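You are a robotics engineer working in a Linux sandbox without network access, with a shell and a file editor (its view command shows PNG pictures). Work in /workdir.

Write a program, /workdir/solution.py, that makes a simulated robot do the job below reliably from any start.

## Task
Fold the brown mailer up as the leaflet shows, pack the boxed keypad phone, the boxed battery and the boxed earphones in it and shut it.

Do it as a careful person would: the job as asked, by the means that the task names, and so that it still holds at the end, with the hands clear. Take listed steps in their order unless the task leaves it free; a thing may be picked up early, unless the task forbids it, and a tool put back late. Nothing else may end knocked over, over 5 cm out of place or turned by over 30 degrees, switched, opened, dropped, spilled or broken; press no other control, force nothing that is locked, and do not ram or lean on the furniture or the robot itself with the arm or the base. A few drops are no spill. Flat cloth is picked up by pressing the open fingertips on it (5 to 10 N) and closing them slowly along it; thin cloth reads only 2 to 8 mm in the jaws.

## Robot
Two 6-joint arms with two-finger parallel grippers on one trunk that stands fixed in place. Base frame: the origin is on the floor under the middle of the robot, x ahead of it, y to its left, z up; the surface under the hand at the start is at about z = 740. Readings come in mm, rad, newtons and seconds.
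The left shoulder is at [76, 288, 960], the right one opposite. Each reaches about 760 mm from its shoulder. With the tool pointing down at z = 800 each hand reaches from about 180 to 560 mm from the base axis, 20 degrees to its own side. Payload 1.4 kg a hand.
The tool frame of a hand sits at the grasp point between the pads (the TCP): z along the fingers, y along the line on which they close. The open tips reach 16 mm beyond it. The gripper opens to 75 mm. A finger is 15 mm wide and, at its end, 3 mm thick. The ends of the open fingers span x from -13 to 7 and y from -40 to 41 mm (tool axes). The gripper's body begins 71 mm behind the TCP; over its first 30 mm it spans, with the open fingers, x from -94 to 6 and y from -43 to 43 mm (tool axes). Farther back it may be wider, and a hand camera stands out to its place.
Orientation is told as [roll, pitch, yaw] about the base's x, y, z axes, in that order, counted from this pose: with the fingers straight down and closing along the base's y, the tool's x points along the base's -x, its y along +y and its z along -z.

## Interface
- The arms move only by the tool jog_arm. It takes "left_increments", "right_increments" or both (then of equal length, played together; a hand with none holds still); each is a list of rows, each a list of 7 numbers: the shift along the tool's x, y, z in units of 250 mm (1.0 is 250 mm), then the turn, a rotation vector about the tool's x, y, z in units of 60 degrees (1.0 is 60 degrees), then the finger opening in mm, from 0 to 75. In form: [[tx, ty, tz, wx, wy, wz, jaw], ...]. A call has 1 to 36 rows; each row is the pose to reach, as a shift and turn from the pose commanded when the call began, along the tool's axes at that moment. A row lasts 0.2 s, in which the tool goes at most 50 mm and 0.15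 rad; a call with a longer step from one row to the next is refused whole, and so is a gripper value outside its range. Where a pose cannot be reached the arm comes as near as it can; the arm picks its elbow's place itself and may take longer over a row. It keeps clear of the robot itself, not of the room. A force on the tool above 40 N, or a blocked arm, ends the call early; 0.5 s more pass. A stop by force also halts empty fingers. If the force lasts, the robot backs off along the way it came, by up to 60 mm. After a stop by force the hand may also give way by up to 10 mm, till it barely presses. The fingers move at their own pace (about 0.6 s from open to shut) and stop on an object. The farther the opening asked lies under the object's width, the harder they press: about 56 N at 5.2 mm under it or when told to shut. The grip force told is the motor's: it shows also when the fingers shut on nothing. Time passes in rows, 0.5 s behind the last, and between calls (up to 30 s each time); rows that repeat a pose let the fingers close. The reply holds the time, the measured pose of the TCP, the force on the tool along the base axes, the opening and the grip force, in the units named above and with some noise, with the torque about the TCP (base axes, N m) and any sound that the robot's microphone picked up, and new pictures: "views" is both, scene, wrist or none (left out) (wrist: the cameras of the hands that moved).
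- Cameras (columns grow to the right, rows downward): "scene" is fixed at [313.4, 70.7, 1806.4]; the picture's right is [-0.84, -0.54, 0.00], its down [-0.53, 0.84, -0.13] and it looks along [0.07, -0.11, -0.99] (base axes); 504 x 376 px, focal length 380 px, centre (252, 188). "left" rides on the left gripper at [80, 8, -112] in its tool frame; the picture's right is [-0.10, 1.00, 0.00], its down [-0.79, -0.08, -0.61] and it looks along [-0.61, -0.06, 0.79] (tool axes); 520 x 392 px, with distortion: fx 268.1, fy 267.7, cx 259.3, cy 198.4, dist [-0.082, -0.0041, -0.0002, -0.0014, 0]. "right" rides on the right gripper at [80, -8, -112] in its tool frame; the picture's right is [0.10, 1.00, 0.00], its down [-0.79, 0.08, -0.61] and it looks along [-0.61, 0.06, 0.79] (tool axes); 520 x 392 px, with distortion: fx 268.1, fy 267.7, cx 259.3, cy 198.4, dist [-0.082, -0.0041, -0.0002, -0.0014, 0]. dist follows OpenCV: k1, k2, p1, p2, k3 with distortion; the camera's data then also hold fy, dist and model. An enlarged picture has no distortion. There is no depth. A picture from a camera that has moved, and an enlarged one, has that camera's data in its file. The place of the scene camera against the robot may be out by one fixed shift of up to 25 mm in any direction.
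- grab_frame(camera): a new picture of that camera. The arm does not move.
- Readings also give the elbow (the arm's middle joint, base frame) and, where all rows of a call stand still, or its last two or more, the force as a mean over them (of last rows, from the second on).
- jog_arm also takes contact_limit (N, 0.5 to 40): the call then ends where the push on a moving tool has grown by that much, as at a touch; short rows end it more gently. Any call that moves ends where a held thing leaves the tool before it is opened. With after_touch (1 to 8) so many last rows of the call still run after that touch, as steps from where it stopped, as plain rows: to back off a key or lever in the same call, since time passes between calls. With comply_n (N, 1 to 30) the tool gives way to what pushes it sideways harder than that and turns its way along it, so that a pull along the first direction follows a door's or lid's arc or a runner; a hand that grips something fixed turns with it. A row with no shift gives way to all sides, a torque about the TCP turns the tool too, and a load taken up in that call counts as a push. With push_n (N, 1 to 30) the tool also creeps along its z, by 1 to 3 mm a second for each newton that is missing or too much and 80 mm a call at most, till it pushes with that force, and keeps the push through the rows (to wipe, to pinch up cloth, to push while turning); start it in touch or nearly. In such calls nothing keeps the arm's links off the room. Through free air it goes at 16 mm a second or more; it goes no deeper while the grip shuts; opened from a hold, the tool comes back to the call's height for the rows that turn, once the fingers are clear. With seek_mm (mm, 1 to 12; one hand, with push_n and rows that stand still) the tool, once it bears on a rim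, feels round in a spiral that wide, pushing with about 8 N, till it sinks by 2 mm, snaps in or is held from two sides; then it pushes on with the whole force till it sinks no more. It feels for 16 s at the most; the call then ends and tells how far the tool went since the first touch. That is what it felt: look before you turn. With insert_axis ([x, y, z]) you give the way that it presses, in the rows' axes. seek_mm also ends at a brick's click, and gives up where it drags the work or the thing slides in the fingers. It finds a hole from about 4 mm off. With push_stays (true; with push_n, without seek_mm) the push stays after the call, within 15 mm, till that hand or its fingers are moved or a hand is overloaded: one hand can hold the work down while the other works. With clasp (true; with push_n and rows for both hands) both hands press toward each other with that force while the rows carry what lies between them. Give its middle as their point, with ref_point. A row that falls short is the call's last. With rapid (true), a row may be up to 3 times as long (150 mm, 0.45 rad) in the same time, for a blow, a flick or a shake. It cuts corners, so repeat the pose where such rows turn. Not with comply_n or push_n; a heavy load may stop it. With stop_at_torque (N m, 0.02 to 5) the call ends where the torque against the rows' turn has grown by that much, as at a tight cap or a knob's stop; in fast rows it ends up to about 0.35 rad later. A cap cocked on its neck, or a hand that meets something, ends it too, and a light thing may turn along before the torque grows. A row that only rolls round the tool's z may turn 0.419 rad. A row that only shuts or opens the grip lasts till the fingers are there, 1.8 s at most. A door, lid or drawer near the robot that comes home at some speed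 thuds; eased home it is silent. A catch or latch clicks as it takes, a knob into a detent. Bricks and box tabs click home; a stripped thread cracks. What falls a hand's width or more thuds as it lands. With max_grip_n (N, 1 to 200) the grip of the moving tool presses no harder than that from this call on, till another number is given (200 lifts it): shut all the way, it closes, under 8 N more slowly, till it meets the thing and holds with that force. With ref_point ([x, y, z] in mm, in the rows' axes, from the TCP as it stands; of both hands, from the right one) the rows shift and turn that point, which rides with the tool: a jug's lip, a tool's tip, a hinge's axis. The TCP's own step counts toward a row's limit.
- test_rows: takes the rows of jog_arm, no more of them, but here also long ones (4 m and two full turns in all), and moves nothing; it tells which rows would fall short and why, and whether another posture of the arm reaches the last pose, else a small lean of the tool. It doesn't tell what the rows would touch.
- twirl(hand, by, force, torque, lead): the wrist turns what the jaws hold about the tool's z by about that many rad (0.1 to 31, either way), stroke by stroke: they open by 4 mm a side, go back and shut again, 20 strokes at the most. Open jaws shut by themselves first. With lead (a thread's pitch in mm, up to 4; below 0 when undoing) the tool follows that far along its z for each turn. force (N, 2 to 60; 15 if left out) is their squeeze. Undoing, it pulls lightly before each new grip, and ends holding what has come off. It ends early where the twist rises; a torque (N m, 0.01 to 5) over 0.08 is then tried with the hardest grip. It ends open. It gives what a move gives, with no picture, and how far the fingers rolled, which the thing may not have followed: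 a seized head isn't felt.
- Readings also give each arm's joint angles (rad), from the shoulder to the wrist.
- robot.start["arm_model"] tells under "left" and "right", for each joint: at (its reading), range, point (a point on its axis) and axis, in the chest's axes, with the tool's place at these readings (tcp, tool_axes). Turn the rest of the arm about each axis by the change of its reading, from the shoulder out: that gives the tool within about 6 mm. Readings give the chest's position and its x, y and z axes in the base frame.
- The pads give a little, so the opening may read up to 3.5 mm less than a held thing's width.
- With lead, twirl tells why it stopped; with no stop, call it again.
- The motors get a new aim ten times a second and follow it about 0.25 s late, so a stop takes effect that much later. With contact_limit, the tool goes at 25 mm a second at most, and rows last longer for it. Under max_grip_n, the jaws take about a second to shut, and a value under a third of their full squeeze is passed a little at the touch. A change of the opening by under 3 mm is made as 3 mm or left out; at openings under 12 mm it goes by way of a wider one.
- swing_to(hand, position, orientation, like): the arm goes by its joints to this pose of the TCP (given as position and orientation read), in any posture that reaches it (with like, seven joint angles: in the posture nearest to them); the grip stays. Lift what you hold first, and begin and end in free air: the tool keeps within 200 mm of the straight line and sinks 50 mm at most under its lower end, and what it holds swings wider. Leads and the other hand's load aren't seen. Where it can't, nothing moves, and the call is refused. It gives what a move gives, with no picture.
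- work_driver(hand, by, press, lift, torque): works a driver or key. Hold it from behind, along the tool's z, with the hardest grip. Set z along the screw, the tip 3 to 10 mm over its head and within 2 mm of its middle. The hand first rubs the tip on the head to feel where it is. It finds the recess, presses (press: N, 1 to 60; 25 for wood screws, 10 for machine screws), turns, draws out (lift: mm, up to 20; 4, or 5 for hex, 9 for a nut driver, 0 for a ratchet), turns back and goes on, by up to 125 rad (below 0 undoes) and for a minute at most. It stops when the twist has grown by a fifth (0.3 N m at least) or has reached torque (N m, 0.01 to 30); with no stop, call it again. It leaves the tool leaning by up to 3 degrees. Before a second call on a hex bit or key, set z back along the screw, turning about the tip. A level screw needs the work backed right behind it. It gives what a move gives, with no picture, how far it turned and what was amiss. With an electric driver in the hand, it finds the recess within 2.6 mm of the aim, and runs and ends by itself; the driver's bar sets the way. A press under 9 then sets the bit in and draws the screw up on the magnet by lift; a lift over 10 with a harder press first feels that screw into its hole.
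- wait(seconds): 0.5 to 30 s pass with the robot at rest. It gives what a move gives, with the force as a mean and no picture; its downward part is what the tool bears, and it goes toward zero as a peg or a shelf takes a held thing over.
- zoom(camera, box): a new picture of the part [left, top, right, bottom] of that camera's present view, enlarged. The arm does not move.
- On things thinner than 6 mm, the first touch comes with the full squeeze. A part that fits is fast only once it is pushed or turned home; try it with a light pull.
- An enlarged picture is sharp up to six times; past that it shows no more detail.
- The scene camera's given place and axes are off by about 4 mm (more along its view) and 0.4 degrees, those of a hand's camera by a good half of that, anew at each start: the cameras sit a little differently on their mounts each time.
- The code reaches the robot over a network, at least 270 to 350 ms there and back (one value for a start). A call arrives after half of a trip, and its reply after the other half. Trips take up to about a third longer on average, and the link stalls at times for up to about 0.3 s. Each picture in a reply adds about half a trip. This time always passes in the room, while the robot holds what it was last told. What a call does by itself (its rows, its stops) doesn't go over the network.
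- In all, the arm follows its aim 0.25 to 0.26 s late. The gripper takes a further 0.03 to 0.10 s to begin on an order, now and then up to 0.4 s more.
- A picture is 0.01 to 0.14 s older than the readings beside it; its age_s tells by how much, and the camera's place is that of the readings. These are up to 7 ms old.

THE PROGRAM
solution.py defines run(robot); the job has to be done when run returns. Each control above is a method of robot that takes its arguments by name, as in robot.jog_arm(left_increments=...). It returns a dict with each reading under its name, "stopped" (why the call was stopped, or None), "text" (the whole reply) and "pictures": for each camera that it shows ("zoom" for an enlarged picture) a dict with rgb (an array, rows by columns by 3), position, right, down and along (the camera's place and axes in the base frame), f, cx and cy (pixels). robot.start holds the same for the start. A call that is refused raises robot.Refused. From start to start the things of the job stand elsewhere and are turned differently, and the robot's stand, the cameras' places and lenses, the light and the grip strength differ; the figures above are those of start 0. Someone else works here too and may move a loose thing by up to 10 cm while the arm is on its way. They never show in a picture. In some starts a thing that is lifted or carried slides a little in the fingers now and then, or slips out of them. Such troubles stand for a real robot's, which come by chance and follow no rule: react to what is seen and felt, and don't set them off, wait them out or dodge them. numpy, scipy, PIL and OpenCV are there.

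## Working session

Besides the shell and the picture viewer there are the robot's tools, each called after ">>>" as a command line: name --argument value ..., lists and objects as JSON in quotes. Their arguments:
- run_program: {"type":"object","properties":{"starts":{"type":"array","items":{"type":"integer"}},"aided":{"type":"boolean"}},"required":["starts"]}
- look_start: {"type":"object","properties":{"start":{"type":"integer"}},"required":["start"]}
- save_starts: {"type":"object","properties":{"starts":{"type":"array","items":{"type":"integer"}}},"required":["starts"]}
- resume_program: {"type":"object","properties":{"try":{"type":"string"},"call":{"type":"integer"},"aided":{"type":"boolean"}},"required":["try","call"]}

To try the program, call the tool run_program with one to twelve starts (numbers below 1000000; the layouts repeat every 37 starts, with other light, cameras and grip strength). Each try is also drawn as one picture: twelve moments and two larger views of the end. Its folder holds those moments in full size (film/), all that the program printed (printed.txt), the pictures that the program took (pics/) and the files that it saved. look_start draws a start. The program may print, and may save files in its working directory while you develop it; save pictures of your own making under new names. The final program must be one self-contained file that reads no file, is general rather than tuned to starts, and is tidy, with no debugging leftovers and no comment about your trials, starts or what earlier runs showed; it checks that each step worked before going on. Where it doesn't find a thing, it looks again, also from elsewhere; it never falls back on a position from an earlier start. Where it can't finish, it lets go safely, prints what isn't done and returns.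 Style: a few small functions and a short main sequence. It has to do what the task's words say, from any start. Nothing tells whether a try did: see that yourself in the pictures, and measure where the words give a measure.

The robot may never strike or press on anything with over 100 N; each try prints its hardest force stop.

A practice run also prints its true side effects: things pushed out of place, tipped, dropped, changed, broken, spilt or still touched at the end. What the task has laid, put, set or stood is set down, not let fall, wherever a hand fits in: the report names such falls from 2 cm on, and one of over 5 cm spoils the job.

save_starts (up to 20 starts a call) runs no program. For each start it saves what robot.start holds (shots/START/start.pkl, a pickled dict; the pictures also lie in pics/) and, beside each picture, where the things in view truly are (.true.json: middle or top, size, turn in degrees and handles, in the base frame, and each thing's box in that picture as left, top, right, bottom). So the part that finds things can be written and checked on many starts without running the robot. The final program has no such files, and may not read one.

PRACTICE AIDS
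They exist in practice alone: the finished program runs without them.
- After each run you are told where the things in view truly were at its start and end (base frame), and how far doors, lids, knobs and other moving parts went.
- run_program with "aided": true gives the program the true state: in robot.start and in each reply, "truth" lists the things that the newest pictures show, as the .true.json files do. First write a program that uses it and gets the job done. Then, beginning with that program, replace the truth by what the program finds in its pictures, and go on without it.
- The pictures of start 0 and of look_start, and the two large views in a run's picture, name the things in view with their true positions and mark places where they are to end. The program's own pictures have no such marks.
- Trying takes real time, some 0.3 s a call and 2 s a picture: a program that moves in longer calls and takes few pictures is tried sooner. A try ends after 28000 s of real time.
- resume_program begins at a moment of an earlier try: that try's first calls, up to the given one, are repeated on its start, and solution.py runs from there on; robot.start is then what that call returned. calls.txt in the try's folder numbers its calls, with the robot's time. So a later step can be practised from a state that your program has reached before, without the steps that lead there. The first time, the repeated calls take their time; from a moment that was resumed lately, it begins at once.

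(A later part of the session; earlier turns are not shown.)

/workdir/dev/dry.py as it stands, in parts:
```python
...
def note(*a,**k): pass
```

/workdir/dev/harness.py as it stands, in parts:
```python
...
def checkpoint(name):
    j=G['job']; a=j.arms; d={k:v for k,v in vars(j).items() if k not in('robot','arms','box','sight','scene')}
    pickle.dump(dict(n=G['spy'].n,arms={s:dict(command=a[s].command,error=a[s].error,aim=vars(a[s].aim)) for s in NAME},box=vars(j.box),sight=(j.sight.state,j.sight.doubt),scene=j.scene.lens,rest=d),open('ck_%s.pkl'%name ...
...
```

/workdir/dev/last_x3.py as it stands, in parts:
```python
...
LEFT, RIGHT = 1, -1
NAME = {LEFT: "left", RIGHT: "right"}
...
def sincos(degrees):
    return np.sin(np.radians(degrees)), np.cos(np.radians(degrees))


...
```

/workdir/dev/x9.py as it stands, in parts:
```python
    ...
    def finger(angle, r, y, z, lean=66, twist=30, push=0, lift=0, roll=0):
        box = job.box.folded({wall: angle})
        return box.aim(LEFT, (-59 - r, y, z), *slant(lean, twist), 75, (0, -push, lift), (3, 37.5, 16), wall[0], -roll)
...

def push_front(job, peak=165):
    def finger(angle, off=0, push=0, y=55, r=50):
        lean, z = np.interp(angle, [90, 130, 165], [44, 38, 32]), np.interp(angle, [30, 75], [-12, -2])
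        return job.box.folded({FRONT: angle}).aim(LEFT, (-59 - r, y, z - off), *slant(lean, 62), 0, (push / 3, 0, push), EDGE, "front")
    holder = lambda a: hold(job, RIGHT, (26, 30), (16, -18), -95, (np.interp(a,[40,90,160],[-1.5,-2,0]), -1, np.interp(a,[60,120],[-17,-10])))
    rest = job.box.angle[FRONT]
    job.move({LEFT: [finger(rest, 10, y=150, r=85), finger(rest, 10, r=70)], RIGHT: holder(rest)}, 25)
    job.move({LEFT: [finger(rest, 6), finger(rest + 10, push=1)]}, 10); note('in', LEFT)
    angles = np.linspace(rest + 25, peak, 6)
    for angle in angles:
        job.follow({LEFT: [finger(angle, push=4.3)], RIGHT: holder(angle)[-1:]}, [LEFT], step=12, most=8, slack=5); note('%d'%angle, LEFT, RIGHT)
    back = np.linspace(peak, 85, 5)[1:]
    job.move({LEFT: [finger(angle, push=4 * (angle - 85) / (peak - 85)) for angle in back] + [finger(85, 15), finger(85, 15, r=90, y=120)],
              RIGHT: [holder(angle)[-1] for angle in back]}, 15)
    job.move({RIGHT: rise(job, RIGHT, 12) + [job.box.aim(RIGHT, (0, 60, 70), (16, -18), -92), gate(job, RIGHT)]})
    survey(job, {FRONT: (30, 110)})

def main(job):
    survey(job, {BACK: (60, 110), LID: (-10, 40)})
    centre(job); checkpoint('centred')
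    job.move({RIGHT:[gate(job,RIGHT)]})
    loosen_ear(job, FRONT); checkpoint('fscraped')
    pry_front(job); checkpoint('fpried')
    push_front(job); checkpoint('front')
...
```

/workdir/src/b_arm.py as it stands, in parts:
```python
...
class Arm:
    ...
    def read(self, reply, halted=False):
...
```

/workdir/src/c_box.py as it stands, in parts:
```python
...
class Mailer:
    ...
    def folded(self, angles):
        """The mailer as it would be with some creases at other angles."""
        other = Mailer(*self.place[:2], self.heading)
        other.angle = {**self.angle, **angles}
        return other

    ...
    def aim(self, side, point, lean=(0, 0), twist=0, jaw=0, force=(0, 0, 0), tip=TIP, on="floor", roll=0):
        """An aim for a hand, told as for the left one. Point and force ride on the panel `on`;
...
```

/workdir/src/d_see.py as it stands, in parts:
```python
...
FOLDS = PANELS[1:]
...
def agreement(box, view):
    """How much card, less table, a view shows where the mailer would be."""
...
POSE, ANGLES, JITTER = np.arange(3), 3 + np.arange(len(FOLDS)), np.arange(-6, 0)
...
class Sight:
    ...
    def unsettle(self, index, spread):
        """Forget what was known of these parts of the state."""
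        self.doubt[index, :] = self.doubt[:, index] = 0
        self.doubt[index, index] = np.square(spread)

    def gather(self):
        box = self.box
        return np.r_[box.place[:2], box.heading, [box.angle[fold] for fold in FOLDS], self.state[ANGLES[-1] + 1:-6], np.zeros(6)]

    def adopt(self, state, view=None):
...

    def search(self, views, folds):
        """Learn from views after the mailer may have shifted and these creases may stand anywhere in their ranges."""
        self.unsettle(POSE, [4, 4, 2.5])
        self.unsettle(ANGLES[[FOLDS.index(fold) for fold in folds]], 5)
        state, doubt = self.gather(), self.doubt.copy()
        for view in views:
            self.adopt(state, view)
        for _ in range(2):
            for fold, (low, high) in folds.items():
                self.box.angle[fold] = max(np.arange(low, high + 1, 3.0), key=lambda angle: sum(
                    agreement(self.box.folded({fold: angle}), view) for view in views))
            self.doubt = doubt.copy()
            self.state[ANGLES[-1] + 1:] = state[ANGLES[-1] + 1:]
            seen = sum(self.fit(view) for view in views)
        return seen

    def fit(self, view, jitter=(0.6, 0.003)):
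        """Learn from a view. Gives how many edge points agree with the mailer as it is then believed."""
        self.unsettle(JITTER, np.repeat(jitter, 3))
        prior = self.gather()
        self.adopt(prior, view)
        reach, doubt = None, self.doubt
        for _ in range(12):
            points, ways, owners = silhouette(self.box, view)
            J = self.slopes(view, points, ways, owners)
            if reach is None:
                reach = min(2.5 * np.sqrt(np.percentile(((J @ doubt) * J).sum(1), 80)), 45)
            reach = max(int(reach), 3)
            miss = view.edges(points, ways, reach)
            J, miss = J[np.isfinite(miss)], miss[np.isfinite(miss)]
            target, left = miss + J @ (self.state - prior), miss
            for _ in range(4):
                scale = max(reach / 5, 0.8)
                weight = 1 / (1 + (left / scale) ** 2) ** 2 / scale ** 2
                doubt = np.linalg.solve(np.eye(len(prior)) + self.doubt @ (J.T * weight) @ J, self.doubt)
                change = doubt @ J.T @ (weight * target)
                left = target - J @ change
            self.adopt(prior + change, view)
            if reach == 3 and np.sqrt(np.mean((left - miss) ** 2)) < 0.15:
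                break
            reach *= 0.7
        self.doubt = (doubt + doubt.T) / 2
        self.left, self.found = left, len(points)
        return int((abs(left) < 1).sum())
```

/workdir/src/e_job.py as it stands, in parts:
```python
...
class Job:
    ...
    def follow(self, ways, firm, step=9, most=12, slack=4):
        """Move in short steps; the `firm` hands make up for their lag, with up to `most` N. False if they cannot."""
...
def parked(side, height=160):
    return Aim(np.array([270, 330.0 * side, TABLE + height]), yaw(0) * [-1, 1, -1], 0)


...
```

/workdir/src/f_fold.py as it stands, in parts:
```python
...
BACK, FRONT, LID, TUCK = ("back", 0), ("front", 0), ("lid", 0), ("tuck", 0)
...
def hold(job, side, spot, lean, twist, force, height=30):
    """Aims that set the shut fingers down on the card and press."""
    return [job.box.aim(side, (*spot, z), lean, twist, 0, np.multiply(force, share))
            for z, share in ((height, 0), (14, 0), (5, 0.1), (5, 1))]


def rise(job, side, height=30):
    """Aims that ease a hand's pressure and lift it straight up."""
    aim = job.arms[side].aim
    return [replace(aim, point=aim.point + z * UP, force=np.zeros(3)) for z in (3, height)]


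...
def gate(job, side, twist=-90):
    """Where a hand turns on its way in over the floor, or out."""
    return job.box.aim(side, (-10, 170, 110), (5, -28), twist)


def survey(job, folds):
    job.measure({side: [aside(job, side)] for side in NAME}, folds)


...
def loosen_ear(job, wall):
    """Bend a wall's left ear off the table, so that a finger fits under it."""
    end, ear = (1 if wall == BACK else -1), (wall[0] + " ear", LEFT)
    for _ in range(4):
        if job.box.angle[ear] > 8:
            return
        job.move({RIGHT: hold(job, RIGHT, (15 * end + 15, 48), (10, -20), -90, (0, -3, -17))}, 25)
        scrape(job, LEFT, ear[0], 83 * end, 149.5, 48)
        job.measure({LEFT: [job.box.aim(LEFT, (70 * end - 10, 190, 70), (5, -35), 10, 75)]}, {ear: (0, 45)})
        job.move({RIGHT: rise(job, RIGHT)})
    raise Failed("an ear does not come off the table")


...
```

>>> resume_program --try "033_start30" --call 81 --aided true

```text
start 30: the program ran to its end; ended at 349 s after 81 calls; force stops 0; side effects: none; picture: runs/034_start30/film.png
truly, at the start (base frame, mm): brown mailer middle [409.0, -78.0, 741.0], turned -84.0 degrees; boxed keypad phone middle [569.0, 327.0, 749.0], turned 131.0 degrees; brown mailer inside top [413.0, -78.0, 743.0], turned -84.0 degrees; boxed battery middle [599.0, -274.0, 748.0], turned 30.0 degrees; boxed earphones middle [608.0, -383.0, 748.0], turned -61.0 degrees; brown mailer left front ear middle [308.0, 34.0, 741.0], turned to -0.0 degrees (shut 90.0, open 0.0); brown mailer left outer wall middle [396.0, 51.0, 741.0], turned to -0.0 degrees (shut 90.0, open 0.0); brown mailer left wall top middle [393.0, 86.0, 741.0], turned to 0.0 degrees (shut 90.0, open 0.0); brown mailer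 left inner wall middle [390.0, 120.0, 741.0], turned to 0.0 degrees (shut 90.0, open 0.0); brown mailer front wall middle [319.0, -87.0, 741.0], turned to 0.0 degrees (shut 90.0, open 0.0); brown mailer left back ear middle [486.0, 51.0, 741.0], turned to 0.0 degrees (shut 90.0, open 0.0); brown mailer back wall middle [499.0, -70.0, 741.0], turned to -0.0 degrees (shut 90.0, open 0.0); brown mailer right front ear middle [332.0, -208.0, 741.0], turned to -0.0 degrees (shut 90.0, open 0.0); brown mailer right outer wall middle [421.0, -208.0, 741.0], turned to -0.0 degrees (shut 90.0, open 0.0); brown mailer left lid wing middle [577.0, 49.0, 741.0], turned to 0.0 degrees (shut 90.0, open 0.0); brown mailer right inner wall middle [428.0, -277.0, 741.0], turned to 0.0 degrees (shut 90.0, open 0.0)
truly, at the end (base frame, mm): brown mailer middle [487.0, -14.0, 741.0], turned -113.0 degrees; boxed keypad phone middle [569.0, 324.0, 749.0], turned 132.0 degrees; brown mailer inside top [491.0, -15.0, 743.0], turned -113.0 degrees; boxed battery middle [599.0, -274.0, 748.0], turned 30.0 degrees; boxed earphones middle [608.0, -383.0, 748.0], turned -61.0 degrees; brown mailer right lid wing middle [518.0, -147.0, 860.0], turned to 0.0 degrees (shut 90.0, open 0.0); brown mailer left front ear middle [469.0, 125.0, 770.0], turned to 18.5 degrees (shut 90.0, open 0.0); brown mailer right inner wall middle [409.0, -197.0, 742.0], turned to 0.0 degrees (shut 90.0, open 0.0); brown mailer right wall top middle [422.0, -165.0, 742.0], turned to -0.0 degrees (shut 90.0, open 0.0); brown mailer right back ear middle [501.0, -151.0, 771.0], turned to -0.8 degrees (shut 90.0, open 0.0); brown mailer right outer wall middle [436.0, -133.0, 742.0], turned to 0.0 degrees (shut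 90.0, open 0.0); brown mailer right front ear middle [369.0, -95.0, 766.0], turned to 1.0 degrees (shut 90.0, open 0.0); brown mailer left wall top middle [552.0, 138.0, 742.0], turned to 0.1 degrees (shut 90.0, open 0.0); brown mailer left inner wall middle [565.0, 170.0, 742.0], turned to 0.0 degrees (shut 90.0, open 0.0); brown mailer left outer wall middle [538.0, 106.0, 741.0], turned to -0.0 degrees (shut 90.0, open 0.0); brown mailer front wall middle [415.0, 17.0, 766.0], turned to 51.9 degrees (shut 90.0, open 0.0)
truly, parts that move: brown mailer left front ear turns from 90 (shut) to 0 (open) degrees: -0 at the start, -0 to 37.7 on the way, 18.5 at the end; brown mailer left outer wall turns from 90 (shut) to 0 (open) degrees: -0 at the start, -6 to 0.5 on the way, -0 at the end; brown mailer left wall top turns from 90 (shut) to 0 (open) degrees: 0 at the start, 0 to 4.2 on the way, 0.1 at the end; brown mailer left inner wall turns from 90 (shut) to 0 (open) degrees: 0 at the start, 0 to 1.3 on the way, 0 at the end; brown mailer front wall turns from 90 (shut) to 0 (open) degrees: 0 at the start, 0 to 96 on the way, 51.9 at the end; brown mailer left back ear turns from 90 (shut) to 0 (open) degrees: 0 at the start, -14.3 to 37 on the way, -1.9 at the end; brown mailer back wall turns from 90 (shut) to 0 (open) degrees: -0 at the start, -0 to 116.7 on the way, 74.7 at the end; brown mailer right front ear turns from 90 (shut) to 0 (open) degrees: -0 at the start, -0 to 1.4 on the way, 1 at the end
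82  see 285 (400.6 -13.0) -1.8 /(413 -15) -2 bac=81.0/None lid=14.3/None
85  see 170 (432.8 -12.1) -3.8 /(434 -15) -2 
88  see 167 (444.9 -9.4) -1.7 /(445 -13) 0 
== checkpoint centred 88 t=207
95  see 164 (435.2 -9.3) 1.0 /(445 -13) 0 feL=-0.8/-0.0
102  see 164 (434.8 -9.8) 1.3 /(445 -13) 1 feL=13.3/14.7
== checkpoint fscraped 103 t=255
105 in l(-110 98 5) F(0.2 -2.8 0.5) w75 M(445 -13) h1 t0 feL=25.6 bac=77.6 fro=3.3 feR=1.1 lid=11
106 3 l(-110 95 7) F(0.1 -3.6 2.1) w75  feL=24.1 fro=6.6
107 pry10 l(-108 93 10) F(1.5 -4.3 2.8) w75  feL=22.2 fro=10.5
108 pry20 l(-107 93 13) F(3.2 -5.6 2.9) w75  fro=12.8
116 pry40 l(-101 90 25) F(3.7 -7.0 5.5) w75 M(447 -15) h1 t1 feL=30.8 fro=24.5 oR=1.1
123 pry60 l(-87 88 39) F(4.0 -7.3 4.5) w75 M(448 -16) h0 t1 feL=37.1 fro=48.1
131 pry85 l(-68 87 46) F(3.6 -6.7 4.8) w75 M(449 -16) h0 t1 fro=75.1 beL=-1.9
133  see 98 (438.3 -13.3) 0.4 /(449 -16) 0 fro=40.9/39.5 feL=15.8/None
== checkpoint fpried 134 t=302
136 in l(-101 56 31) F(1.2 0.1 0.6) M(450 -16) h0 t0 feL=18.6 fro=50.9
140 65 l(-83 56 46) F(-1.1 1.6 4.6) r(17 29 1) F(-0.9 -0.8 -16.7) M(451 -15) h-1 t0 fro=69.3
144 85 l(-70 56 48) F(3.3 -1.7 0.0) r(17 29 2) F(-1.0 -0.8 -14.5)  fro=80.5
148 105 l(-47 56 51) F(3.5 -1.6 -0.7) r(20 28 3) F(-1.0 -0.7 -11.9) M(458 -13) h-5 t0 fro=92.9
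152 125 l(-35 58 41) F(2.2 0.2 1.5) r(23 27 4) F(-0.9 -0.5 -9.7) M(470 -11) h-12 t0 fro=86.2 bac=75.4
157 145 l(-21 57 30) F(2.4 -1.3 1.2) r(26 28 4) F(-0.7 -0.6 -9.2) M(481 -12) h-20 t0 fro=76.6
159 165 l(-13 51 19) F(1.7 -1.2 0.0) r(27 29 4) F(-0.8 -0.7 -8.9) M(487 -14) h-23 t0 
162  see 34 (442.5 -19.4) -4.6 /(487 -14) -23 fro=72.0/51.9
FAILED the mailer is not where it was
```

```bash
cd /workdir && cat > dev/hist.py <<'E'
import pickle,sys,glob,numpy as np
run=glob.glob('/workdir/runs/%s*'%sys.argv[1])[0]; L=pickle.load(open(run+'/log.pkl','rb'))
for r in L:
    T={t['name'].replace('brown mailer ',''):t.get('now') for t in r.get('truth') or []}
    v=[T.get(k) for k in sys.argv[2:]]
    if v!=globals().get('last') and any(x is not None for x in v): print(r['n'],'%.0f'%r.get('time',0),*v,end=' | '); last=v
E
python dev/hist.py 033 'back wall' lid | tail -c 300; echo; python dev/hist.py 034 'back wall' lid 'tuck flap'
```

```text
7.3 | 56 135 110.9 7.3 | 57 136 116.7 8.5 | 58 140 56.6 None | 60 146 56.6 1.0 | 61 151 56.5 None | 62 154 64.9 1.0 | 63 155 None 1.0 | 65 158 None 1.1 | 66 159 None 1.2 | 67 161 None 1.8 | 68 162 None 2.7 | 69 163 None 3.4 | 70 165 None 4.3 | 71 166 None 5.0 | 80 182 82.4 None | 81 185 82.4 11.9 | 
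90 215 77.6 11.0 None | 91 217 77.6 None None | 93 226 77.6 11.0 None | 97 237 77.6 None None | 103 255 77.6 11.0 None | 113 272 77.4 11.0 None | 138 312 77.1 10.9 None | 145 320 77.0 10.9 None | 146 321 76.8 10.9 None | 147 323 76.6 10.9 None | 148 324 76.4 10.9 None | 149 325 76.2 10.9 None | 150 326 75.7 10.9 None | 151 328 75.5 10.9 None | 152 329 75.4 10.9 None | 153 330 75.2 10.9 None | 154 331 75.0 10.9 None | 155 332 74.9 10.9 None | 157 335 74.8 10.9 None | 158 336 74.7 10.9 None | 159 337 74.7 10.8 None | 
```

View /workdir/runs/034_start30/film.png

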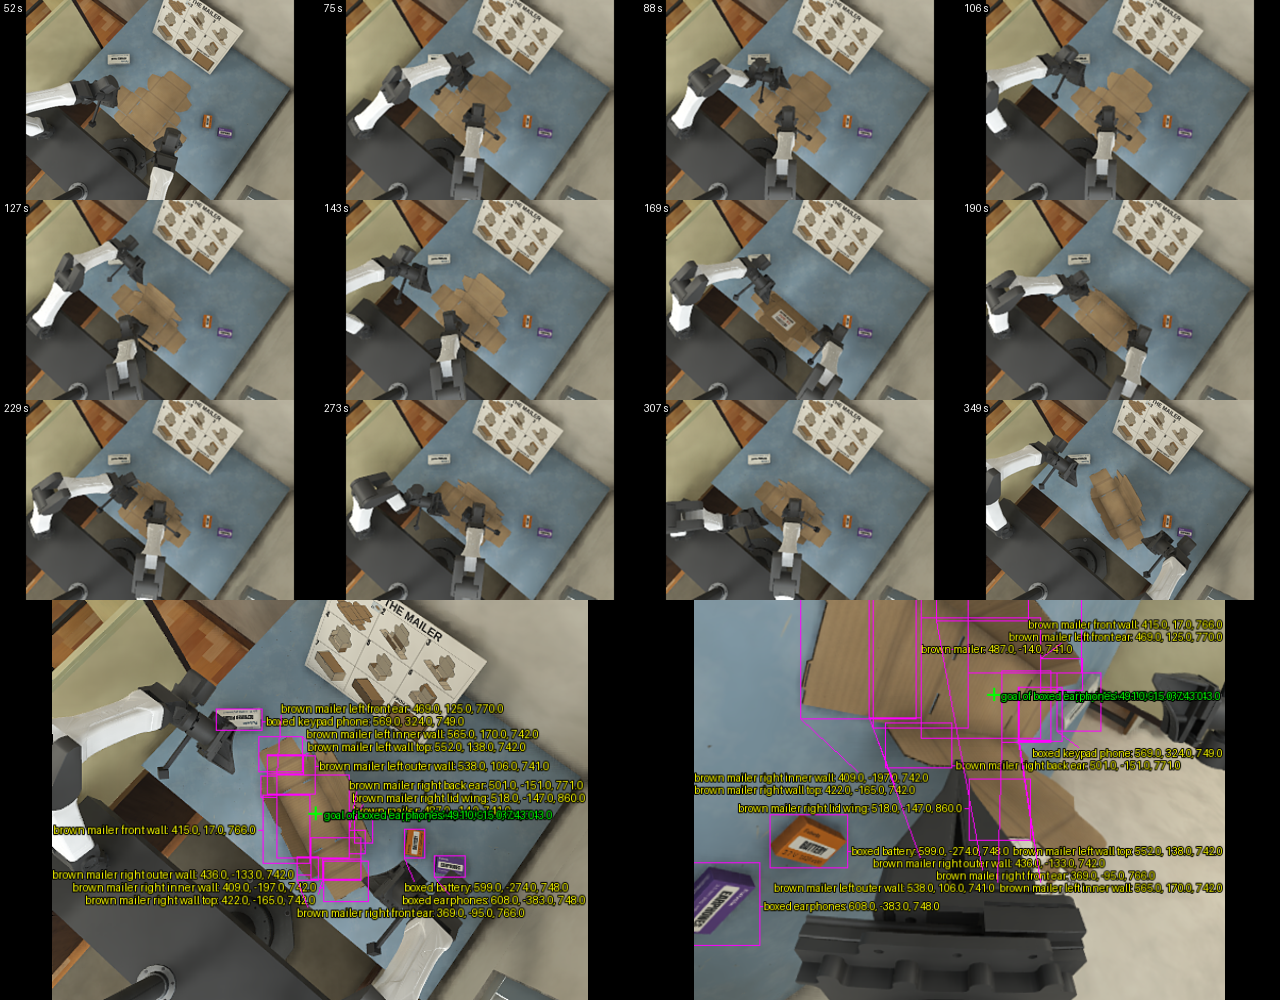

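```bash
cd /workdir && python - <<'E'
s=open('src/d_see.py').read()
a=s.index("    def search(self"); b=s.index("    def fit(self")
s=s[:a]+'''    def search(self, views, folds):
        """Learn from views after the mailer may have shifted and these creases may stand anywhere in their ranges."""
        self.unsettle(POSE, [15, 15, 6])
        angles = ANGLES[[FOLDS.index(fold) for fold in folds]]
        self.unsettle(angles, 8)
        state, doubt = self.gather(), self.doubt.copy()
        for view in views:
            self.adopt(state, view)

        def score(state):
            self.adopt(state)
            return sum(agreement(self.box, view) for view in views)
        moves = np.eye(len(state))
        for size in (12, 12, 6, 6, 3):
            for index, (low, high) in zip(angles, folds.values()):
                state = max((state + (angle - state[index]) * moves[index] for angle in np.arange(low, high + 1, 3.0)), key=score)
            for move in moves[POSE] * [[size], [size], [size / 2]]:
                state = max((state + steps * move for steps in (0, -1, 1, -2, 2)), key=score)
        self.adopt(state)
        for reach in (14, 6):
            self.doubt = doubt.copy()
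            self.state[ANGLES[-1] + 1:] = state[ANGLES[-1] + 1:]
            seen = sum(self.fit(view, reach) for view in views)
        return seen

'''+s[b:]
s=s.replace("def fit(self, view, jitter=(0.6, 0.003)):","def fit(self, view, widest=45):").replace("np.repeat(jitter, 3)","np.repeat([0.6, 0.003], 3)").replace("80)), 45)","80)), widest)")
open('src/d_see.py','w').write(s)
s=open('dev/x9.py').read()
s=s.replace("(np.interp(a,[40,90,160],[-1.5,-2,0]), -1, np.interp(a,[60,120],[-17,-10]))","(np.interp(a,[40,90,130,170],[-2,-3.5,-3,0]), -1, -17)")
s=s.replace("peak=165","peak=176").replace("finger(angle, push=4.3)], RIGHT: holder(angle)[-1:]}, [LEFT], step=12, most=8","finger(angle, push=4.3)], RIGHT: holder(angle)[-1:]}, [LEFT], step=12, most=8 if angle<150 else 12")
s=s[:s.index("def main(job):")]+'''def main(job):
    push_front(job); checkpoint('front')
def PRE(job):
    job.box.angle.update({BACK:78,LID:12,FRONT:40}); job.arms.state=dict(job.box.angle); job.move({s:[parked(s)] for s in NAME})
RESUME=('034_start30','fpried')
'''
open('dev/x9.py','w').write(s)
E
./mk x9; cat dev/v1.py | head -30
```

```text
from dry import *
import pickle,json,time
def project(view,X):
    l=view.lens; Y=(X-view.p)@view.R; x,y=Y[:,0]/np.maximum(Y[:,2],1e-3),Y[:,1]/np.maximum(Y[:,2],1e-3)
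    k1,k2,p1,p2,_=l.get('dist',np.zeros(5)); r=np.minimum(x*x+y*y,2.5); g=1+k1*r+k2*r*r
    return np.c_[(x*g+2*p1*x*y+p2*(r+2*x*x))*l['f']+l['cx']-.5,(y*g+2*p2*x*y+p1*(r+2*y*y))*l.get('fy',l['f'])+l['cy']-.5]
def overlay(view,box,k=1):
    im=cv2.resize(np.ascontiguousarray(view.lens['rgb'][...,::-1]),None,fx=k,fy=k,interpolation=cv2.INTER_CUBIC); P,W,O=silhouette(box,view); m=view.edges(P,W,3)
    for u,e in zip(project(view,P),m):
        if abs(u).max()<2000: cv2.circle(im,tuple(np.int32(((u+.5)*k-.5)*16)),12,(0,255,0) if abs(e)<1 else (0,0,255) if np.isnan(e) else (0,255,255),-1,16,4)
    return im
class R0:
    def __init__(s,r): s.start=r
def tpose(r):
    for t in r.get('truth') or []:
        if t['name']=='brown mailer': return (*t['centre'][:2],(t['yaw']+270)%360-180)
if __name__=='__main__':
  out={}
  for k in (8,12,26,35):
    P=pickle.load(open(f'/workdir/runs/022_start{k}/pics.pkl','rb')); arms=Arms(R0(P[0])); box=Mailer(*tpose(P[0])); S=Sight(arms,box); S.unsettle(POSE,[.5,.5,.4]); ims=[]; t=time.time(); rows=[]
    for r in P:
        for s in NAME:
            if NAME[s] in r['pictures']:
                arms[s].read(r); v=View(r['pictures'][NAME[s]],arms[s]); n=S.fit(v,(1.5,.01)); rows.append('%s%d/%d:%.2f'%(NAME[s][0],n,S.found,np.median(abs(S.left)))); ims.append(overlay(v,box))
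                P_,W,O=silhouette(box,v); m=v.edges(P_,W,3); ok=abs(m)<1.5
                out.setdefault((k,s),[]).append(dict(q=v.q,told=v.told,R=v.R,p=v.p,X=(P_[ok]-box.place)@yaw(box.heading),Xw=P_[ok]+W[ok]*m[ok,None],W=W[ok],box=(*box.place[:2],box.heading),O=O[ok]))
    print(k,'%.0fs'%(time.time()-t),' '.join(rows)); print(box.place,box.heading,*[np.r_[np.degrees(arms[s].error[:6]),arms[s].error[6:12],np.degrees(arms[s].error[12:])] for s in NAME],sep='\n')
    if k==26: mont(ims[0:26:2][:12],'a.png',4,.62)
  pickle.dump(out,open('views.pkl','wb'))
```

>>> resume_program --try "034_start30" --call 134 --aided true

```text
start 30: the program ran to its end; ended at 347 s after 30 calls; force stops 0; side effects: post mailer is still touched; picture: runs/035_start30/film.png
truly, at the start (base frame, mm): brown mailer middle [409.0, -78.0, 741.0], turned -84.0 degrees; boxed keypad phone middle [569.0, 327.0, 749.0], turned 131.0 degrees; brown mailer inside top [413.0, -78.0, 743.0], turned -84.0 degrees; boxed battery middle [599.0, -274.0, 748.0], turned 30.0 degrees; boxed earphones middle [608.0, -383.0, 748.0], turned -61.0 degrees; brown mailer left front ear middle [308.0, 34.0, 741.0], turned to -0.0 degrees (shut 90.0, open 0.0); brown mailer left outer wall middle [396.0, 51.0, 741.0], turned to -0.0 degrees (shut 90.0, open 0.0); brown mailer left wall top middle [393.0, 86.0, 741.0], turned to 0.0 degrees (shut 90.0, open 0.0); brown mailer left inner wall middle [390.0, 120.0, 741.0], turned to 0.0 degrees (shut 90.0, open 0.0); brown mailer front wall middle [319.0, -87.0, 741.0], turned to 0.0 degrees (shut 90.0, open 0.0); brown mailer left back ear middle [486.0, 51.0, 741.0], turned to 0.0 degrees (shut 90.0, open 0.0); brown mailer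 back wall middle [499.0, -70.0, 741.0], turned to -0.0 degrees (shut 90.0, open 0.0); brown mailer right front ear middle [332.0, -208.0, 741.0], turned to -0.0 degrees (shut 90.0, open 0.0); brown mailer right outer wall middle [421.0, -208.0, 741.0], turned to -0.0 degrees (shut 90.0, open 0.0); brown mailer left lid wing middle [577.0, 49.0, 741.0], turned to 0.0 degrees (shut 90.0, open 0.0); brown mailer right inner wall middle [428.0, -277.0, 741.0], turned to 0.0 degrees (shut 90.0, open 0.0)
truly, at the end (base frame, mm): brown mailer middle [485.0, -14.0, 741.0], turned -112.0 degrees; boxed keypad phone middle [569.0, 324.0, 749.0], turned 132.0 degrees; brown mailer inside top [489.0, -16.0, 743.0], turned -112.0 degrees; boxed battery middle [599.0, -274.0, 748.0], turned 30.0 degrees; boxed earphones middle [608.0, -383.0, 748.0], turned -61.0 degrees; brown mailer back wall middle [547.0, -39.0, 772.0], turned to 75.6 degrees (shut 90.0, open 0.0); brown mailer right outer wall middle [437.0, -135.0, 742.0], turned to 0.1 degrees (shut 90.0, open 0.0); brown mailer front wall middle [415.0, 14.0, 767.0], turned to 56.3 degrees (shut 90.0, open 0.0); brown mailer right back ear middle [502.0, -152.0, 771.0], turned to -0.8 degrees (shut 90.0, open 0.0); brown mailer right front ear middle [370.0, -98.0, 767.0], turned to 1.0 degrees (shut 90.0, open 0.0); brown mailer right wall top middle [424.0, -167.0, 742.0], turned to -0.1 degrees (shut 90.0, open 0.0); brown mailer lid middle [558.0, -44.0, 860.0], turned to 10.6 degrees (shut 90.0, open 0.0); brown mailer left front ear middle [466.0, 123.0, 771.0], turned to 17.0 degrees (shut 90.0, open 0.0); brown mailer right lid wing middle [517.0, -146.0, 861.0], turned to 0.0 degrees (shut 90.0, open 0.0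); brown mailer right inner wall middle [411.0, -199.0, 742.0], turned to 0.0 degrees (shut 90.0, open 0.0); brown mailer left outer wall middle [534.0, 106.0, 742.0], turned to 0.0 degrees (shut 90.0, open 0.0)
truly, parts that move: brown mailer left front ear turns from 90 (shut) to 0 (open) degrees: -0 at the start, -0 to 37.7 on the way, 17 at the end; brown mailer left outer wall turns from 90 (shut) to 0 (open) degrees: -0 at the start, -0.7 to 0.5 on the way, 0 at the end; brown mailer left wall top turns from 90 (shut) to 0 (open) degrees: 0 at the start, 0 to 1 on the way, 0.6 at the end; brown mailer left inner wall turns from 90 (shut) to 0 (open) degrees: 0 at the start, 0 to 0.9 on the way, 0.1 at the end; brown mailer front wall turns from 90 (shut) to 0 (open) degrees: 0 at the start, 0 to 99 on the way, 56.3 at the end; brown mailer left back ear turns from 90 (shut) to 0 (open) degrees: 0 at the start, -2 to 0 on the way, -1.9 at the end; brown mailer back wall turns from 90 (shut) to 0 (open) degrees: -0 at the start, -0 to 82.4 on the way, 75.6 at the end; brown mailer right front ear turns from 90 (shut) to 0 (open) degrees: -0 at the start, -0 to 1.3 on the way, 1 at the end
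136 in l(-101 56 31) F(1.0 0.2 0.8) M(450 -16) h0 t0 bac=77.4 feL=18.6 fro=50.9 lid=11 feR=1.1
140 65 l(-82 57 46) F(-0.5 1.4 3.9) r(16 28 1) F(-1.9 -0.5 -17.2)  fro=70.3
145 87 l(-68 56 48) F(3.0 0.0 1.9) r(15 28 0) F(-2.5 -0.5 -17.1)  fro=82.8
150 109 l(-45 56 48) F(4.2 -0.6 0.2) r(19 27 1) F(-2.8 -0.4 -16.3) M(457 -13) h-5 t0 fro=97.1
156 131 l(-26 59 39) F(3.9 -1.8 -0.1) r(23 26 1) F(-3.4 -0.1 -15.2) M(469 -10) h-13 t0 feL=17.4
161 153 l(-20 53 26) F(5.8 -2.5 -2.8) r(25 28 1) F(-2.3 -0.2 -14.7) M(475 -12) h-17 t0 
163 176 l(-10 55 6) F(4.4 -1.7 -2.3) r(28 31 2) F(-1.4 -0.6 -14.7) M(484 -14) h-22 t0 fro=80.2
  STOP 164 stopped in row 16 (right hand): the arm was blocked (hand on something outside); the commanded pose 
FAILED an arm met something unforeseen
```

```bash
cd /workdir && python - <<'E'
s=open('dev/x9.py').read()
s=s.replace("(26, 30), (16, -18), -95","(28, -5), (16, -25), -95").replace("y=55, r=50","y=60, r=52").replace("-1, -17))","-3, -17))")
open('dev/x9.py','w').write(s)
E
./dry x9 at=438,-13,0; ./mk x9
```

```text
push_front:35 l m0.03[0:q3] dq0.00 r m0.51[0:q4] dq0.17
push_front:36 gap23[13,15]@1 l.fing-fro=-6@1 l.tip-fro=-6@1
push_front:39 r m1.08[0:far] dq0.18 gap25[13,10]@0 l.tip-fro=-5@0 l.fing-fro=-5@0
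push_front:39 r m1.08[0:far] dq0.19 gap34[13,7]@0 l.tip-fro=-4@0 l.fing-fro=-4@0
push_front:39 r m1.08[0:far] dq0.19 l.tip-fro=-3@0 l.fing-fro=-3@0 r.body-fro=1@0
push_front:39 r m1.08[0:far] dq0.19 l.tip-fro=-2@0 r.body-fro=1@0
push_front:39 r m1.08[0:far] dq0.17
push_front:41 r m1.08[0:far] dq0.19 gap27[13,10]@4 l.tip-fro=-4@3 r.body-fro=-0@2 l.fing-fro=-4@3
rows 81 aims 24
```

```bash
cd /workdir && python - <<'E'
s=open('dev/x9.py').read()
s=s.replace("(28, -5), (16, -25), -95","(30, -5), (15, -20), -95").replace("[-2,-3.5,-3,0]), -3, -17))","[-2,-2.5,-2.5,0]), -2.5, -16.5))").replace("y=60, r=52","y=65, r=52")
open('dev/x9.py','w').write(s)
E
./dry x9 at=438,-13,0; ./mk x9
```

```text
push_front:35 l m0.03[0:q3] dq0.00
push_front:36 gap18[13,7]@1 l.fing-fro=-6@1 l.tip-fro=-6@1
push_front:39 gap20[13,7]@0 l.tip-fro=-5@0 l.fing-fro=-5@0
push_front:39 gap23[13,10]@0 l.tip-fro=-4@0 l.fing-fro=-4@0
push_front:39 gap27[13,7]@0 l.tip-fro=-3@0 l.fing-fro=-3@0 r.body-fro=4@0
push_front:39 gap27[13,7]@0 l.tip-fro=-2@0 r.body-fro=4@0
push_front:39 gap28[13,15]@0
push_front:39 gap31[13,15]@0
push_front:41 gap20[13,10]@3 l.tip-fro=-4@3 r.body-fro=3@2 l.fing-fro=-4@3
rows 81 aims 24
```

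>>> resume_program --try "034_start30" --call 134 --aided true

```text
start 30: the program ran to its end; ended at 338 s after 26 calls; force stops 0; side effects: post mailer front is still touched; picture: runs/036_start30/film.png
truly, at the start (base frame, mm): brown mailer middle [409.0, -78.0, 741.0], turned -84.0 degrees; boxed keypad phone middle [569.0, 327.0, 749.0], turned 131.0 degrees; brown mailer inside top [413.0, -78.0, 743.0], turned -84.0 degrees; boxed battery middle [599.0, -274.0, 748.0], turned 30.0 degrees; boxed earphones middle [608.0, -383.0, 748.0], turned -61.0 degrees; brown mailer left front ear middle [308.0, 34.0, 741.0], turned to -0.0 degrees (shut 90.0, open 0.0); brown mailer left outer wall middle [396.0, 51.0, 741.0], turned to -0.0 degrees (shut 90.0, open 0.0); brown mailer left wall top middle [393.0, 86.0, 741.0], turned to 0.0 degrees (shut 90.0, open 0.0); brown mailer left inner wall middle [390.0, 120.0, 741.0], turned to 0.0 degrees (shut 90.0, open 0.0); brown mailer front wall middle [319.0, -87.0, 741.0], turned to 0.0 degrees (shut 90.0, open 0.0); brown mailer left back ear middle [486.0, 51.0, 741.0], turned to 0.0 degrees (shut 90.0, open 0.0); brown mailer back wall middle [499.0, -70.0, 741.0], turned to -0.0 degrees (shut 90.0, open 0.0); brown mailer right front ear middle [332.0, -208.0, 741.0], turned to -0.0 degrees (shut 90.0, open 0.0); brown mailer right outer wall middle [421.0, -208.0, 741.0], turned to -0.0 degrees (shut 90.0, open 0.0); brown mailer left lid wing middle [577.0, 49.0, 741.0], turned to 0.0 degrees (shut 90.0, open 0.0); brown mailer right inner wall middle [428.0, -277.0, 741.0], turned to 0.0 degrees (shut 90.0, open 0.0)
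truly, at the end (base frame, mm): brown mailer middle [488.0, -9.0, 741.0], turned -108.0 degrees; boxed keypad phone middle [569.0, 324.0, 749.0], turned 132.0 degrees; brown mailer inside top [491.0, -11.0, 743.0], turned -108.0 degrees; boxed battery middle [599.0, -274.0, 748.0], turned 30.0 degrees; boxed earphones middle [608.0, -383.0, 748.0], turned -61.0 degrees; brown mailer front wall middle [421.0, 13.0, 771.0], turned to 68.8 degrees (shut 90.0, open 0.0); brown mailer back wall middle [551.0, -30.0, 772.0], turned to 76.0 degrees (shut 90.0, open 0.0); brown mailer left front ear middle [464.0, 125.0, 772.0], turned to 13.9 degrees (shut 90.0, open 0.0); brown mailer lid middle [561.0, -34.0, 860.0], turned to 10.6 degrees (shut 90.0, open 0.0); brown mailer right outer wall middle [447.0, -133.0, 742.0], turned to 0.3 degrees (shut 90.0, open 0.0); brown mailer left outer wall middle [528.0, 114.0, 742.0], turned to -0.0 degrees (shut 90.0, open 0.0); brown mailer right back ear middle [513.0, -145.0, 771.0], turned to -0.8 degrees (shut 90.0, open 0.0); brown mailer right front ear middle [384.0, -103.0, 770.0], turned to 0.9 degrees (shut 90.0, open 0.0); brown mailer left back ear middle [589.0, 85.0, 771.0], turned to -1.9 degrees (shut 90.0, open 0.0); brown mailer left wall top middle [539.0, 147.0, 742.0], turned to 1.1 degrees (shut 90.0, open 0.0); brown mailer right wall top middle [436.0, -166.0, 742.0], turned to -0.1 degrees (shut 90.0, open 0.0)
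truly, parts that move: brown mailer left front ear turns from 90 (shut) to 0 (open) degrees: -0 at the start, -0 to 18.7 on the way, 13.9 at the end; brown mailer left outer wall turns from 90 (shut) to 0 (open) degrees: -0 at the start, -4.1 to -0 on the way, -0 at the end; brown mailer left wall top turns from 90 (shut) to 0 (open) degrees: 0 at the start, 0 to 3.1 on the way, 1.1 at the end; brown mailer left inner wall turns from 90 (shut) to 0 (open) degrees: 0 at the start, 0 to 0.1 on the way, 0 at the end; brown mailer front wall turns from 90 (shut) to 0 (open) degrees: 0 at the start, 0 to 112.3 on the way, 68.8 at the end; brown mailer left back ear turns from 90 (shut) to 0 (open) degrees: 0 at the start, -1.9 to 0 on the way, -1.9 at the end; brown mailer back wall turns from 90 (shut) to 0 (open) degrees: -0 at the start, -0 to 77.4 on the way, 76 at the end; brown mailer right front ear turns from 90 (shut) to 0 (open) degrees: -0 at the start, -0 to 1.1 on the way, 0.9 at the end
136 in l(-102 66 32) F(-0.4 1.4 2.9) M(450 -16) h0 t0 bac=77.4 feL=18.6 fro=50.2 lid=11 beL=-1.9 feR=1.1
139 65 l(-81 67 49) F(1.0 0.8 2.8) r(20 -7 2) F(-1.3 -2.1 -17.1)  fro=71
144 87 l(-67 66 50) F(3.6 -0.5 1.1) r(20 -7 2) F(-1.3 -2.3 -17.2)  fro=85.6
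150 109 l(-47 68 47) F(4.4 -0.1 1.5) r(25 -9 2) F(-2.5 -1.7 -15.7) M(455 -13) h-4 t0 fro=97.2
158 131 l(-31 65 40) F(7.2 -0.1 -2.1) r(29 -10 4) F(-2.6 -1.8 -15.5) M(460 -11) h-6 t1 fro=112.3 feL=13.8 oL=-4.1 rL=3.1
  STOP 160 stopped in row 1 (right hand): the arm was blocked (hand on something outside); the commanded pose i
FAILED an arm met something unforeseen
```

```bash
cd /workdir && python - <<'E'
s=open('dev/x9.py').read()
a=s.index("def push_front"); b=s.index("def main(job):")
s=s[:a]+'''HEEL = (-4.5, 0, 16)
def push_front(job, peak=178):
    def finger(angle, off=0, share=1, y=65):
        lean = np.interp(angle, [45, 80, 100, 125, 150, 175], [38, 33, 15, 10, 18, 22])
        s, c = sincos(max(135 - lean - angle, 0))
        down = np.interp(angle, [80, 100, 125, 150], [0.5, 6, 6, 1])
        return job.box.folded({FRONT: angle}).aim(LEFT, (-122 + 20 * c, y, -20 * s - off), (lean, -22), 0, 0, np.array([down, 0, 4.5]) * share, HEEL, "front")
    holder = lambda a: hold(job, RIGHT, (28, 25), (15, -22), -95, (np.interp(a,[40,90,130,170],[-1,-1.5,-1,0]), -3, np.interp(a,[120,150],[-16,-9])))
    rest = job.box.angle[FRONT]
    job.move({LEFT: [finger(rest+10, 25, 0, 170), finger(rest, 10, 0, 130)], RIGHT: holder(rest)}, 25)
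    job.move({LEFT: [finger(rest, 8, 0), finger(rest + 10, 0, 0.3)]}, 10); note('in', LEFT)
    angles = np.linspace(rest + 25, peak, 8)
    for angle in angles:
        job.follow({LEFT: [finger(angle)], RIGHT: holder(angle)[-1:]}, [LEFT], step=12, most=11, slack=6); note('%d'%angle, LEFT, RIGHT)
    back = np.linspace(peak, 90, 5)[1:]
    job.move({LEFT: [finger(angle, 0, (angle - 90) / (peak - 90)) for angle in back] + [finger(90, 15, 0), finger(90, 15, 0, 170)],
              RIGHT: [holder(170)[-1]]}, 15)
    job.move({RIGHT: rise(job, RIGHT, 12) + [job.box.aim(RIGHT, (0, 60, 70), (16, -18), -92), gate(job, RIGHT)]})
    survey(job, {FRONT: (30, 110)})

'''+s[b:]
open('dev/x9.py','w').write(s)
E
./dry x9 at=438,-13,0; ./mk x9
```

```text
push_front:38 l m-0.11[0:trunk] dq0.00
push_front:39 l m-0.06[0:trunk] dq0.03 l.fing-fro=1@1
push_front:42 gap34[13,15]@0 l.fing-fro=1@0
push_front:42 l.fing-fro=1@0
push_front:42 l.fing-fro=1@0
push_front:42 l.fing-fro=0@0 r.body-fro=-1@0
push_front:42 l.fing-fro=-1@0 r.body-fro=4@0
push_front:42 gap29[9,15]@0
push_front:42 gap27[8,15]@0 l.tip-fro=-5@0 l.tip-flo=-4@0
push_front:44 gap28[9,15]@0 l.tip-fro=-2@0 r.body-fro=0@2 l.fing-fro=0@3
rows 84 aims 26
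```

```bash
cd /workdir && python - <<'E'
s=open('dev/x9.py').read()
s=s.replace("(lean, -22), 0, 0, np.array","(lean, -22), np.interp(angle,[50,95],[55,0]), 0, np.array").replace("[38, 33, 15","[36, 32, 15").replace("(28, 25), (15, -22)","(30, 25), (15, -22)")
open('dev/x9.py','w').write(s)
E
./dry x9 at=438,-13,0 | head -4; ./mk x9
```

```text
push_front:38 l m0.10[0:trunk] dq0.00
push_front:39 l m0.20[0:q3] dq0.03
push_front:42 gap33[13,15]@0 l.fing-fro=1@0
push_front:42 l.fing-fro=1@0
```

>>> resume_program --try "034_start30" --call 134 --aided true

```text
start 30: the program ran to its end; ended at 359 s after 36 calls; force stops 0; side effects: none; picture: runs/037_start30/film.png
truly, at the start (base frame, mm): brown mailer middle [409.0, -78.0, 741.0], turned -84.0 degrees; boxed keypad phone middle [569.0, 327.0, 749.0], turned 131.0 degrees; brown mailer inside top [413.0, -78.0, 743.0], turned -84.0 degrees; boxed battery middle [599.0, -274.0, 748.0], turned 30.0 degrees; boxed earphones middle [608.0, -383.0, 748.0], turned -61.0 degrees; brown mailer left front ear middle [308.0, 34.0, 741.0], turned to -0.0 degrees (shut 90.0, open 0.0); brown mailer left outer wall middle [396.0, 51.0, 741.0], turned to -0.0 degrees (shut 90.0, open 0.0); brown mailer left wall top middle [393.0, 86.0, 741.0], turned to 0.0 degrees (shut 90.0, open 0.0); brown mailer left inner wall middle [390.0, 120.0, 741.0], turned to 0.0 degrees (shut 90.0, open 0.0); brown mailer front wall middle [319.0, -87.0, 741.0], turned to 0.0 degrees (shut 90.0, open 0.0); brown mailer left back ear middle [486.0, 51.0, 741.0], turned to 0.0 degrees (shut 90.0, open 0.0); brown mailer back wall middle [499.0, -70.0, 741.0], turned to -0.0 degrees (shut 90.0, open 0.0);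 brown mailer right front ear middle [332.0, -208.0, 741.0], turned to -0.0 degrees (shut 90.0, open 0.0); brown mailer right outer wall middle [421.0, -208.0, 741.0], turned to -0.0 degrees (shut 90.0, open 0.0); brown mailer left lid wing middle [577.0, 49.0, 741.0], turned to 0.0 degrees (shut 90.0, open 0.0); brown mailer right inner wall middle [428.0, -277.0, 741.0], turned to 0.0 degrees (shut 90.0, open 0.0)
truly, at the end (base frame, mm): brown mailer middle [455.0, -15.0, 741.0], turned -92.0 degrees; boxed keypad phone middle [569.0, 324.0, 749.0], turned 132.0 degrees; brown mailer inside top [459.0, -15.0, 743.0], turned -92.0 degrees; boxed battery middle [599.0, -274.0, 748.0], turned 30.0 degrees; boxed earphones middle [608.0, -383.0, 748.0], turned -61.0 degrees; brown mailer right lid wing middle [526.0, -128.0, 861.0], turned to 0.0 degrees (shut 90.0, open 0.0); brown mailer right inner wall middle [447.0, -214.0, 742.0], turned to 0.0 degrees (shut 90.0, open 0.0); brown mailer left lid wing middle [534.0, 92.0, 861.0], turned to 1.3 degrees (shut 90.0, open 0.0); brown mailer left front ear middle [387.0, 104.0, 772.0], turned to -35.4 degrees (shut 90.0, open 0.0); brown mailer left inner wall middle [463.0, 184.0, 742.0], turned to 0.1 degrees (shut 90.0, open 0.0); brown mailer right wall top middle [448.0, -180.0, 742.0], turned to 0.6 degrees (shut 90.0, open 0.0); brown mailer left wall top middle [462.0, 150.0, 742.0], turned to 0.9 degrees (shut 90.0, open 0.0); brown mailer right front ear middle [377.0, -128.0, 772.0], turned to -35.4 degrees (shut 90.0, open 0.0); brown mailer right outer wall middle [450.0, -145.0, 742.0], turned to 0.1 degrees (shut 90.0, open 0.0); brown mailer left outer wall middle [460.0, 115.0, 742.0], turned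 to 0.0 degrees (shut 90.0, open 0.0); brown mailer right back ear middle [516.0, -139.0, 771.0], turned to -0.8 degrees (shut 90.0, open 0.0)
truly, parts that move: brown mailer left front ear turns from 90 (shut) to 0 (open) degrees: -0 at the start, -69 to 18.7 on the way, -35.4 at the end; brown mailer left outer wall turns from 90 (shut) to 0 (open) degrees: -0 at the start, -5.7 to 0.1 on the way, 0 at the end; brown mailer left wall top turns from 90 (shut) to 0 (open) degrees: 0 at the start, 0 to 4.4 on the way, 0.9 at the end; brown mailer left inner wall turns from 90 (shut) to 0 (open) degrees: 0 at the start, 0 to 0.1 on the way, 0.1 at the end; brown mailer front wall turns from 90 (shut) to 0 (open) degrees: 0 at the start, 0 to 158.4 on the way, 92.2 at the end; brown mailer left back ear turns from 90 (shut) to 0 (open) degrees: 0 at the start, -1.9 to 0 on the way, -1.9 at the end; brown mailer back wall turns from 90 (shut) to 0 (open) degrees: -0 at the start, -0 to 77.4 on the way, 77.1 at the end; brown mailer right front ear turns from 90 (shut) to 0 (open) degrees: -0 at the start, -69 to 1.1 on the way, -35.4 at the end
136 in l(-103 66 29) F(-0.3 0.8 2.2) M(450 -16) h0 t0 bac=77.4 feL=18.6 fro=46.7 lid=11 feR=1.1
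140 65 l(-86 64 41) F(0.8 -0.6 2.5) r(21 22 2) F(-0.4 -2.6 -16.4)  fro=68.7
143 81 l(-78 67 43) F(3.2 -2.7 -1.3) r(21 22 2) F(-0.6 -2.6 -16.4)  fro=78.1
149 97 l(-64 68 42) F(2.8 -3.9 -3.0) r(21 22 2) F(-0.6 -2.7 -16.4)  fro=97
153 113 l(-49 66 42) F(3.8 -5.6 -6.9) r(21 23 3) F(-0.0 -3.0 -17.2) M(450 -16) h0 t1 feL=16.8 fro=113.5 oL=-5.7 rL=4.4 beL=-1.9
158 129 l(-38 64 35) F(2.7 -0.1 -2.0) r(22 22 3) F(-0.2 -2.7 -14.2) M(451 -16) h0 t0 feL=1.6 fro=121.9 oL=-0 rL=1
159 145 l(-24 64 31) F(4.6 -1.2 -2.7) r(25 22 5) F(-0.2 -2.5 -10.3) M(454 -15) h-2 t0 feL=-0.5 fro=134.8
163 161 l(-20 62 23) F(6.7 -4.9 -12.7) r(26 22 5) F(0.5 -2.8 -9.6) M(455 -15) h-2 t0 feL=-26 fro=146 feR=-25.5
167 178 l(-17 61 15) F(7.0 -6.3 -16.1) r(26 22 5) F(0.5 -2.8 -9.4)  feL=-69 fro=158.4 feR=-69
170  see 261 (444.3 -11.5) -2.0 /(455 -15) -2 fro=71.4/None
== checkpoint front 170 t=359
```

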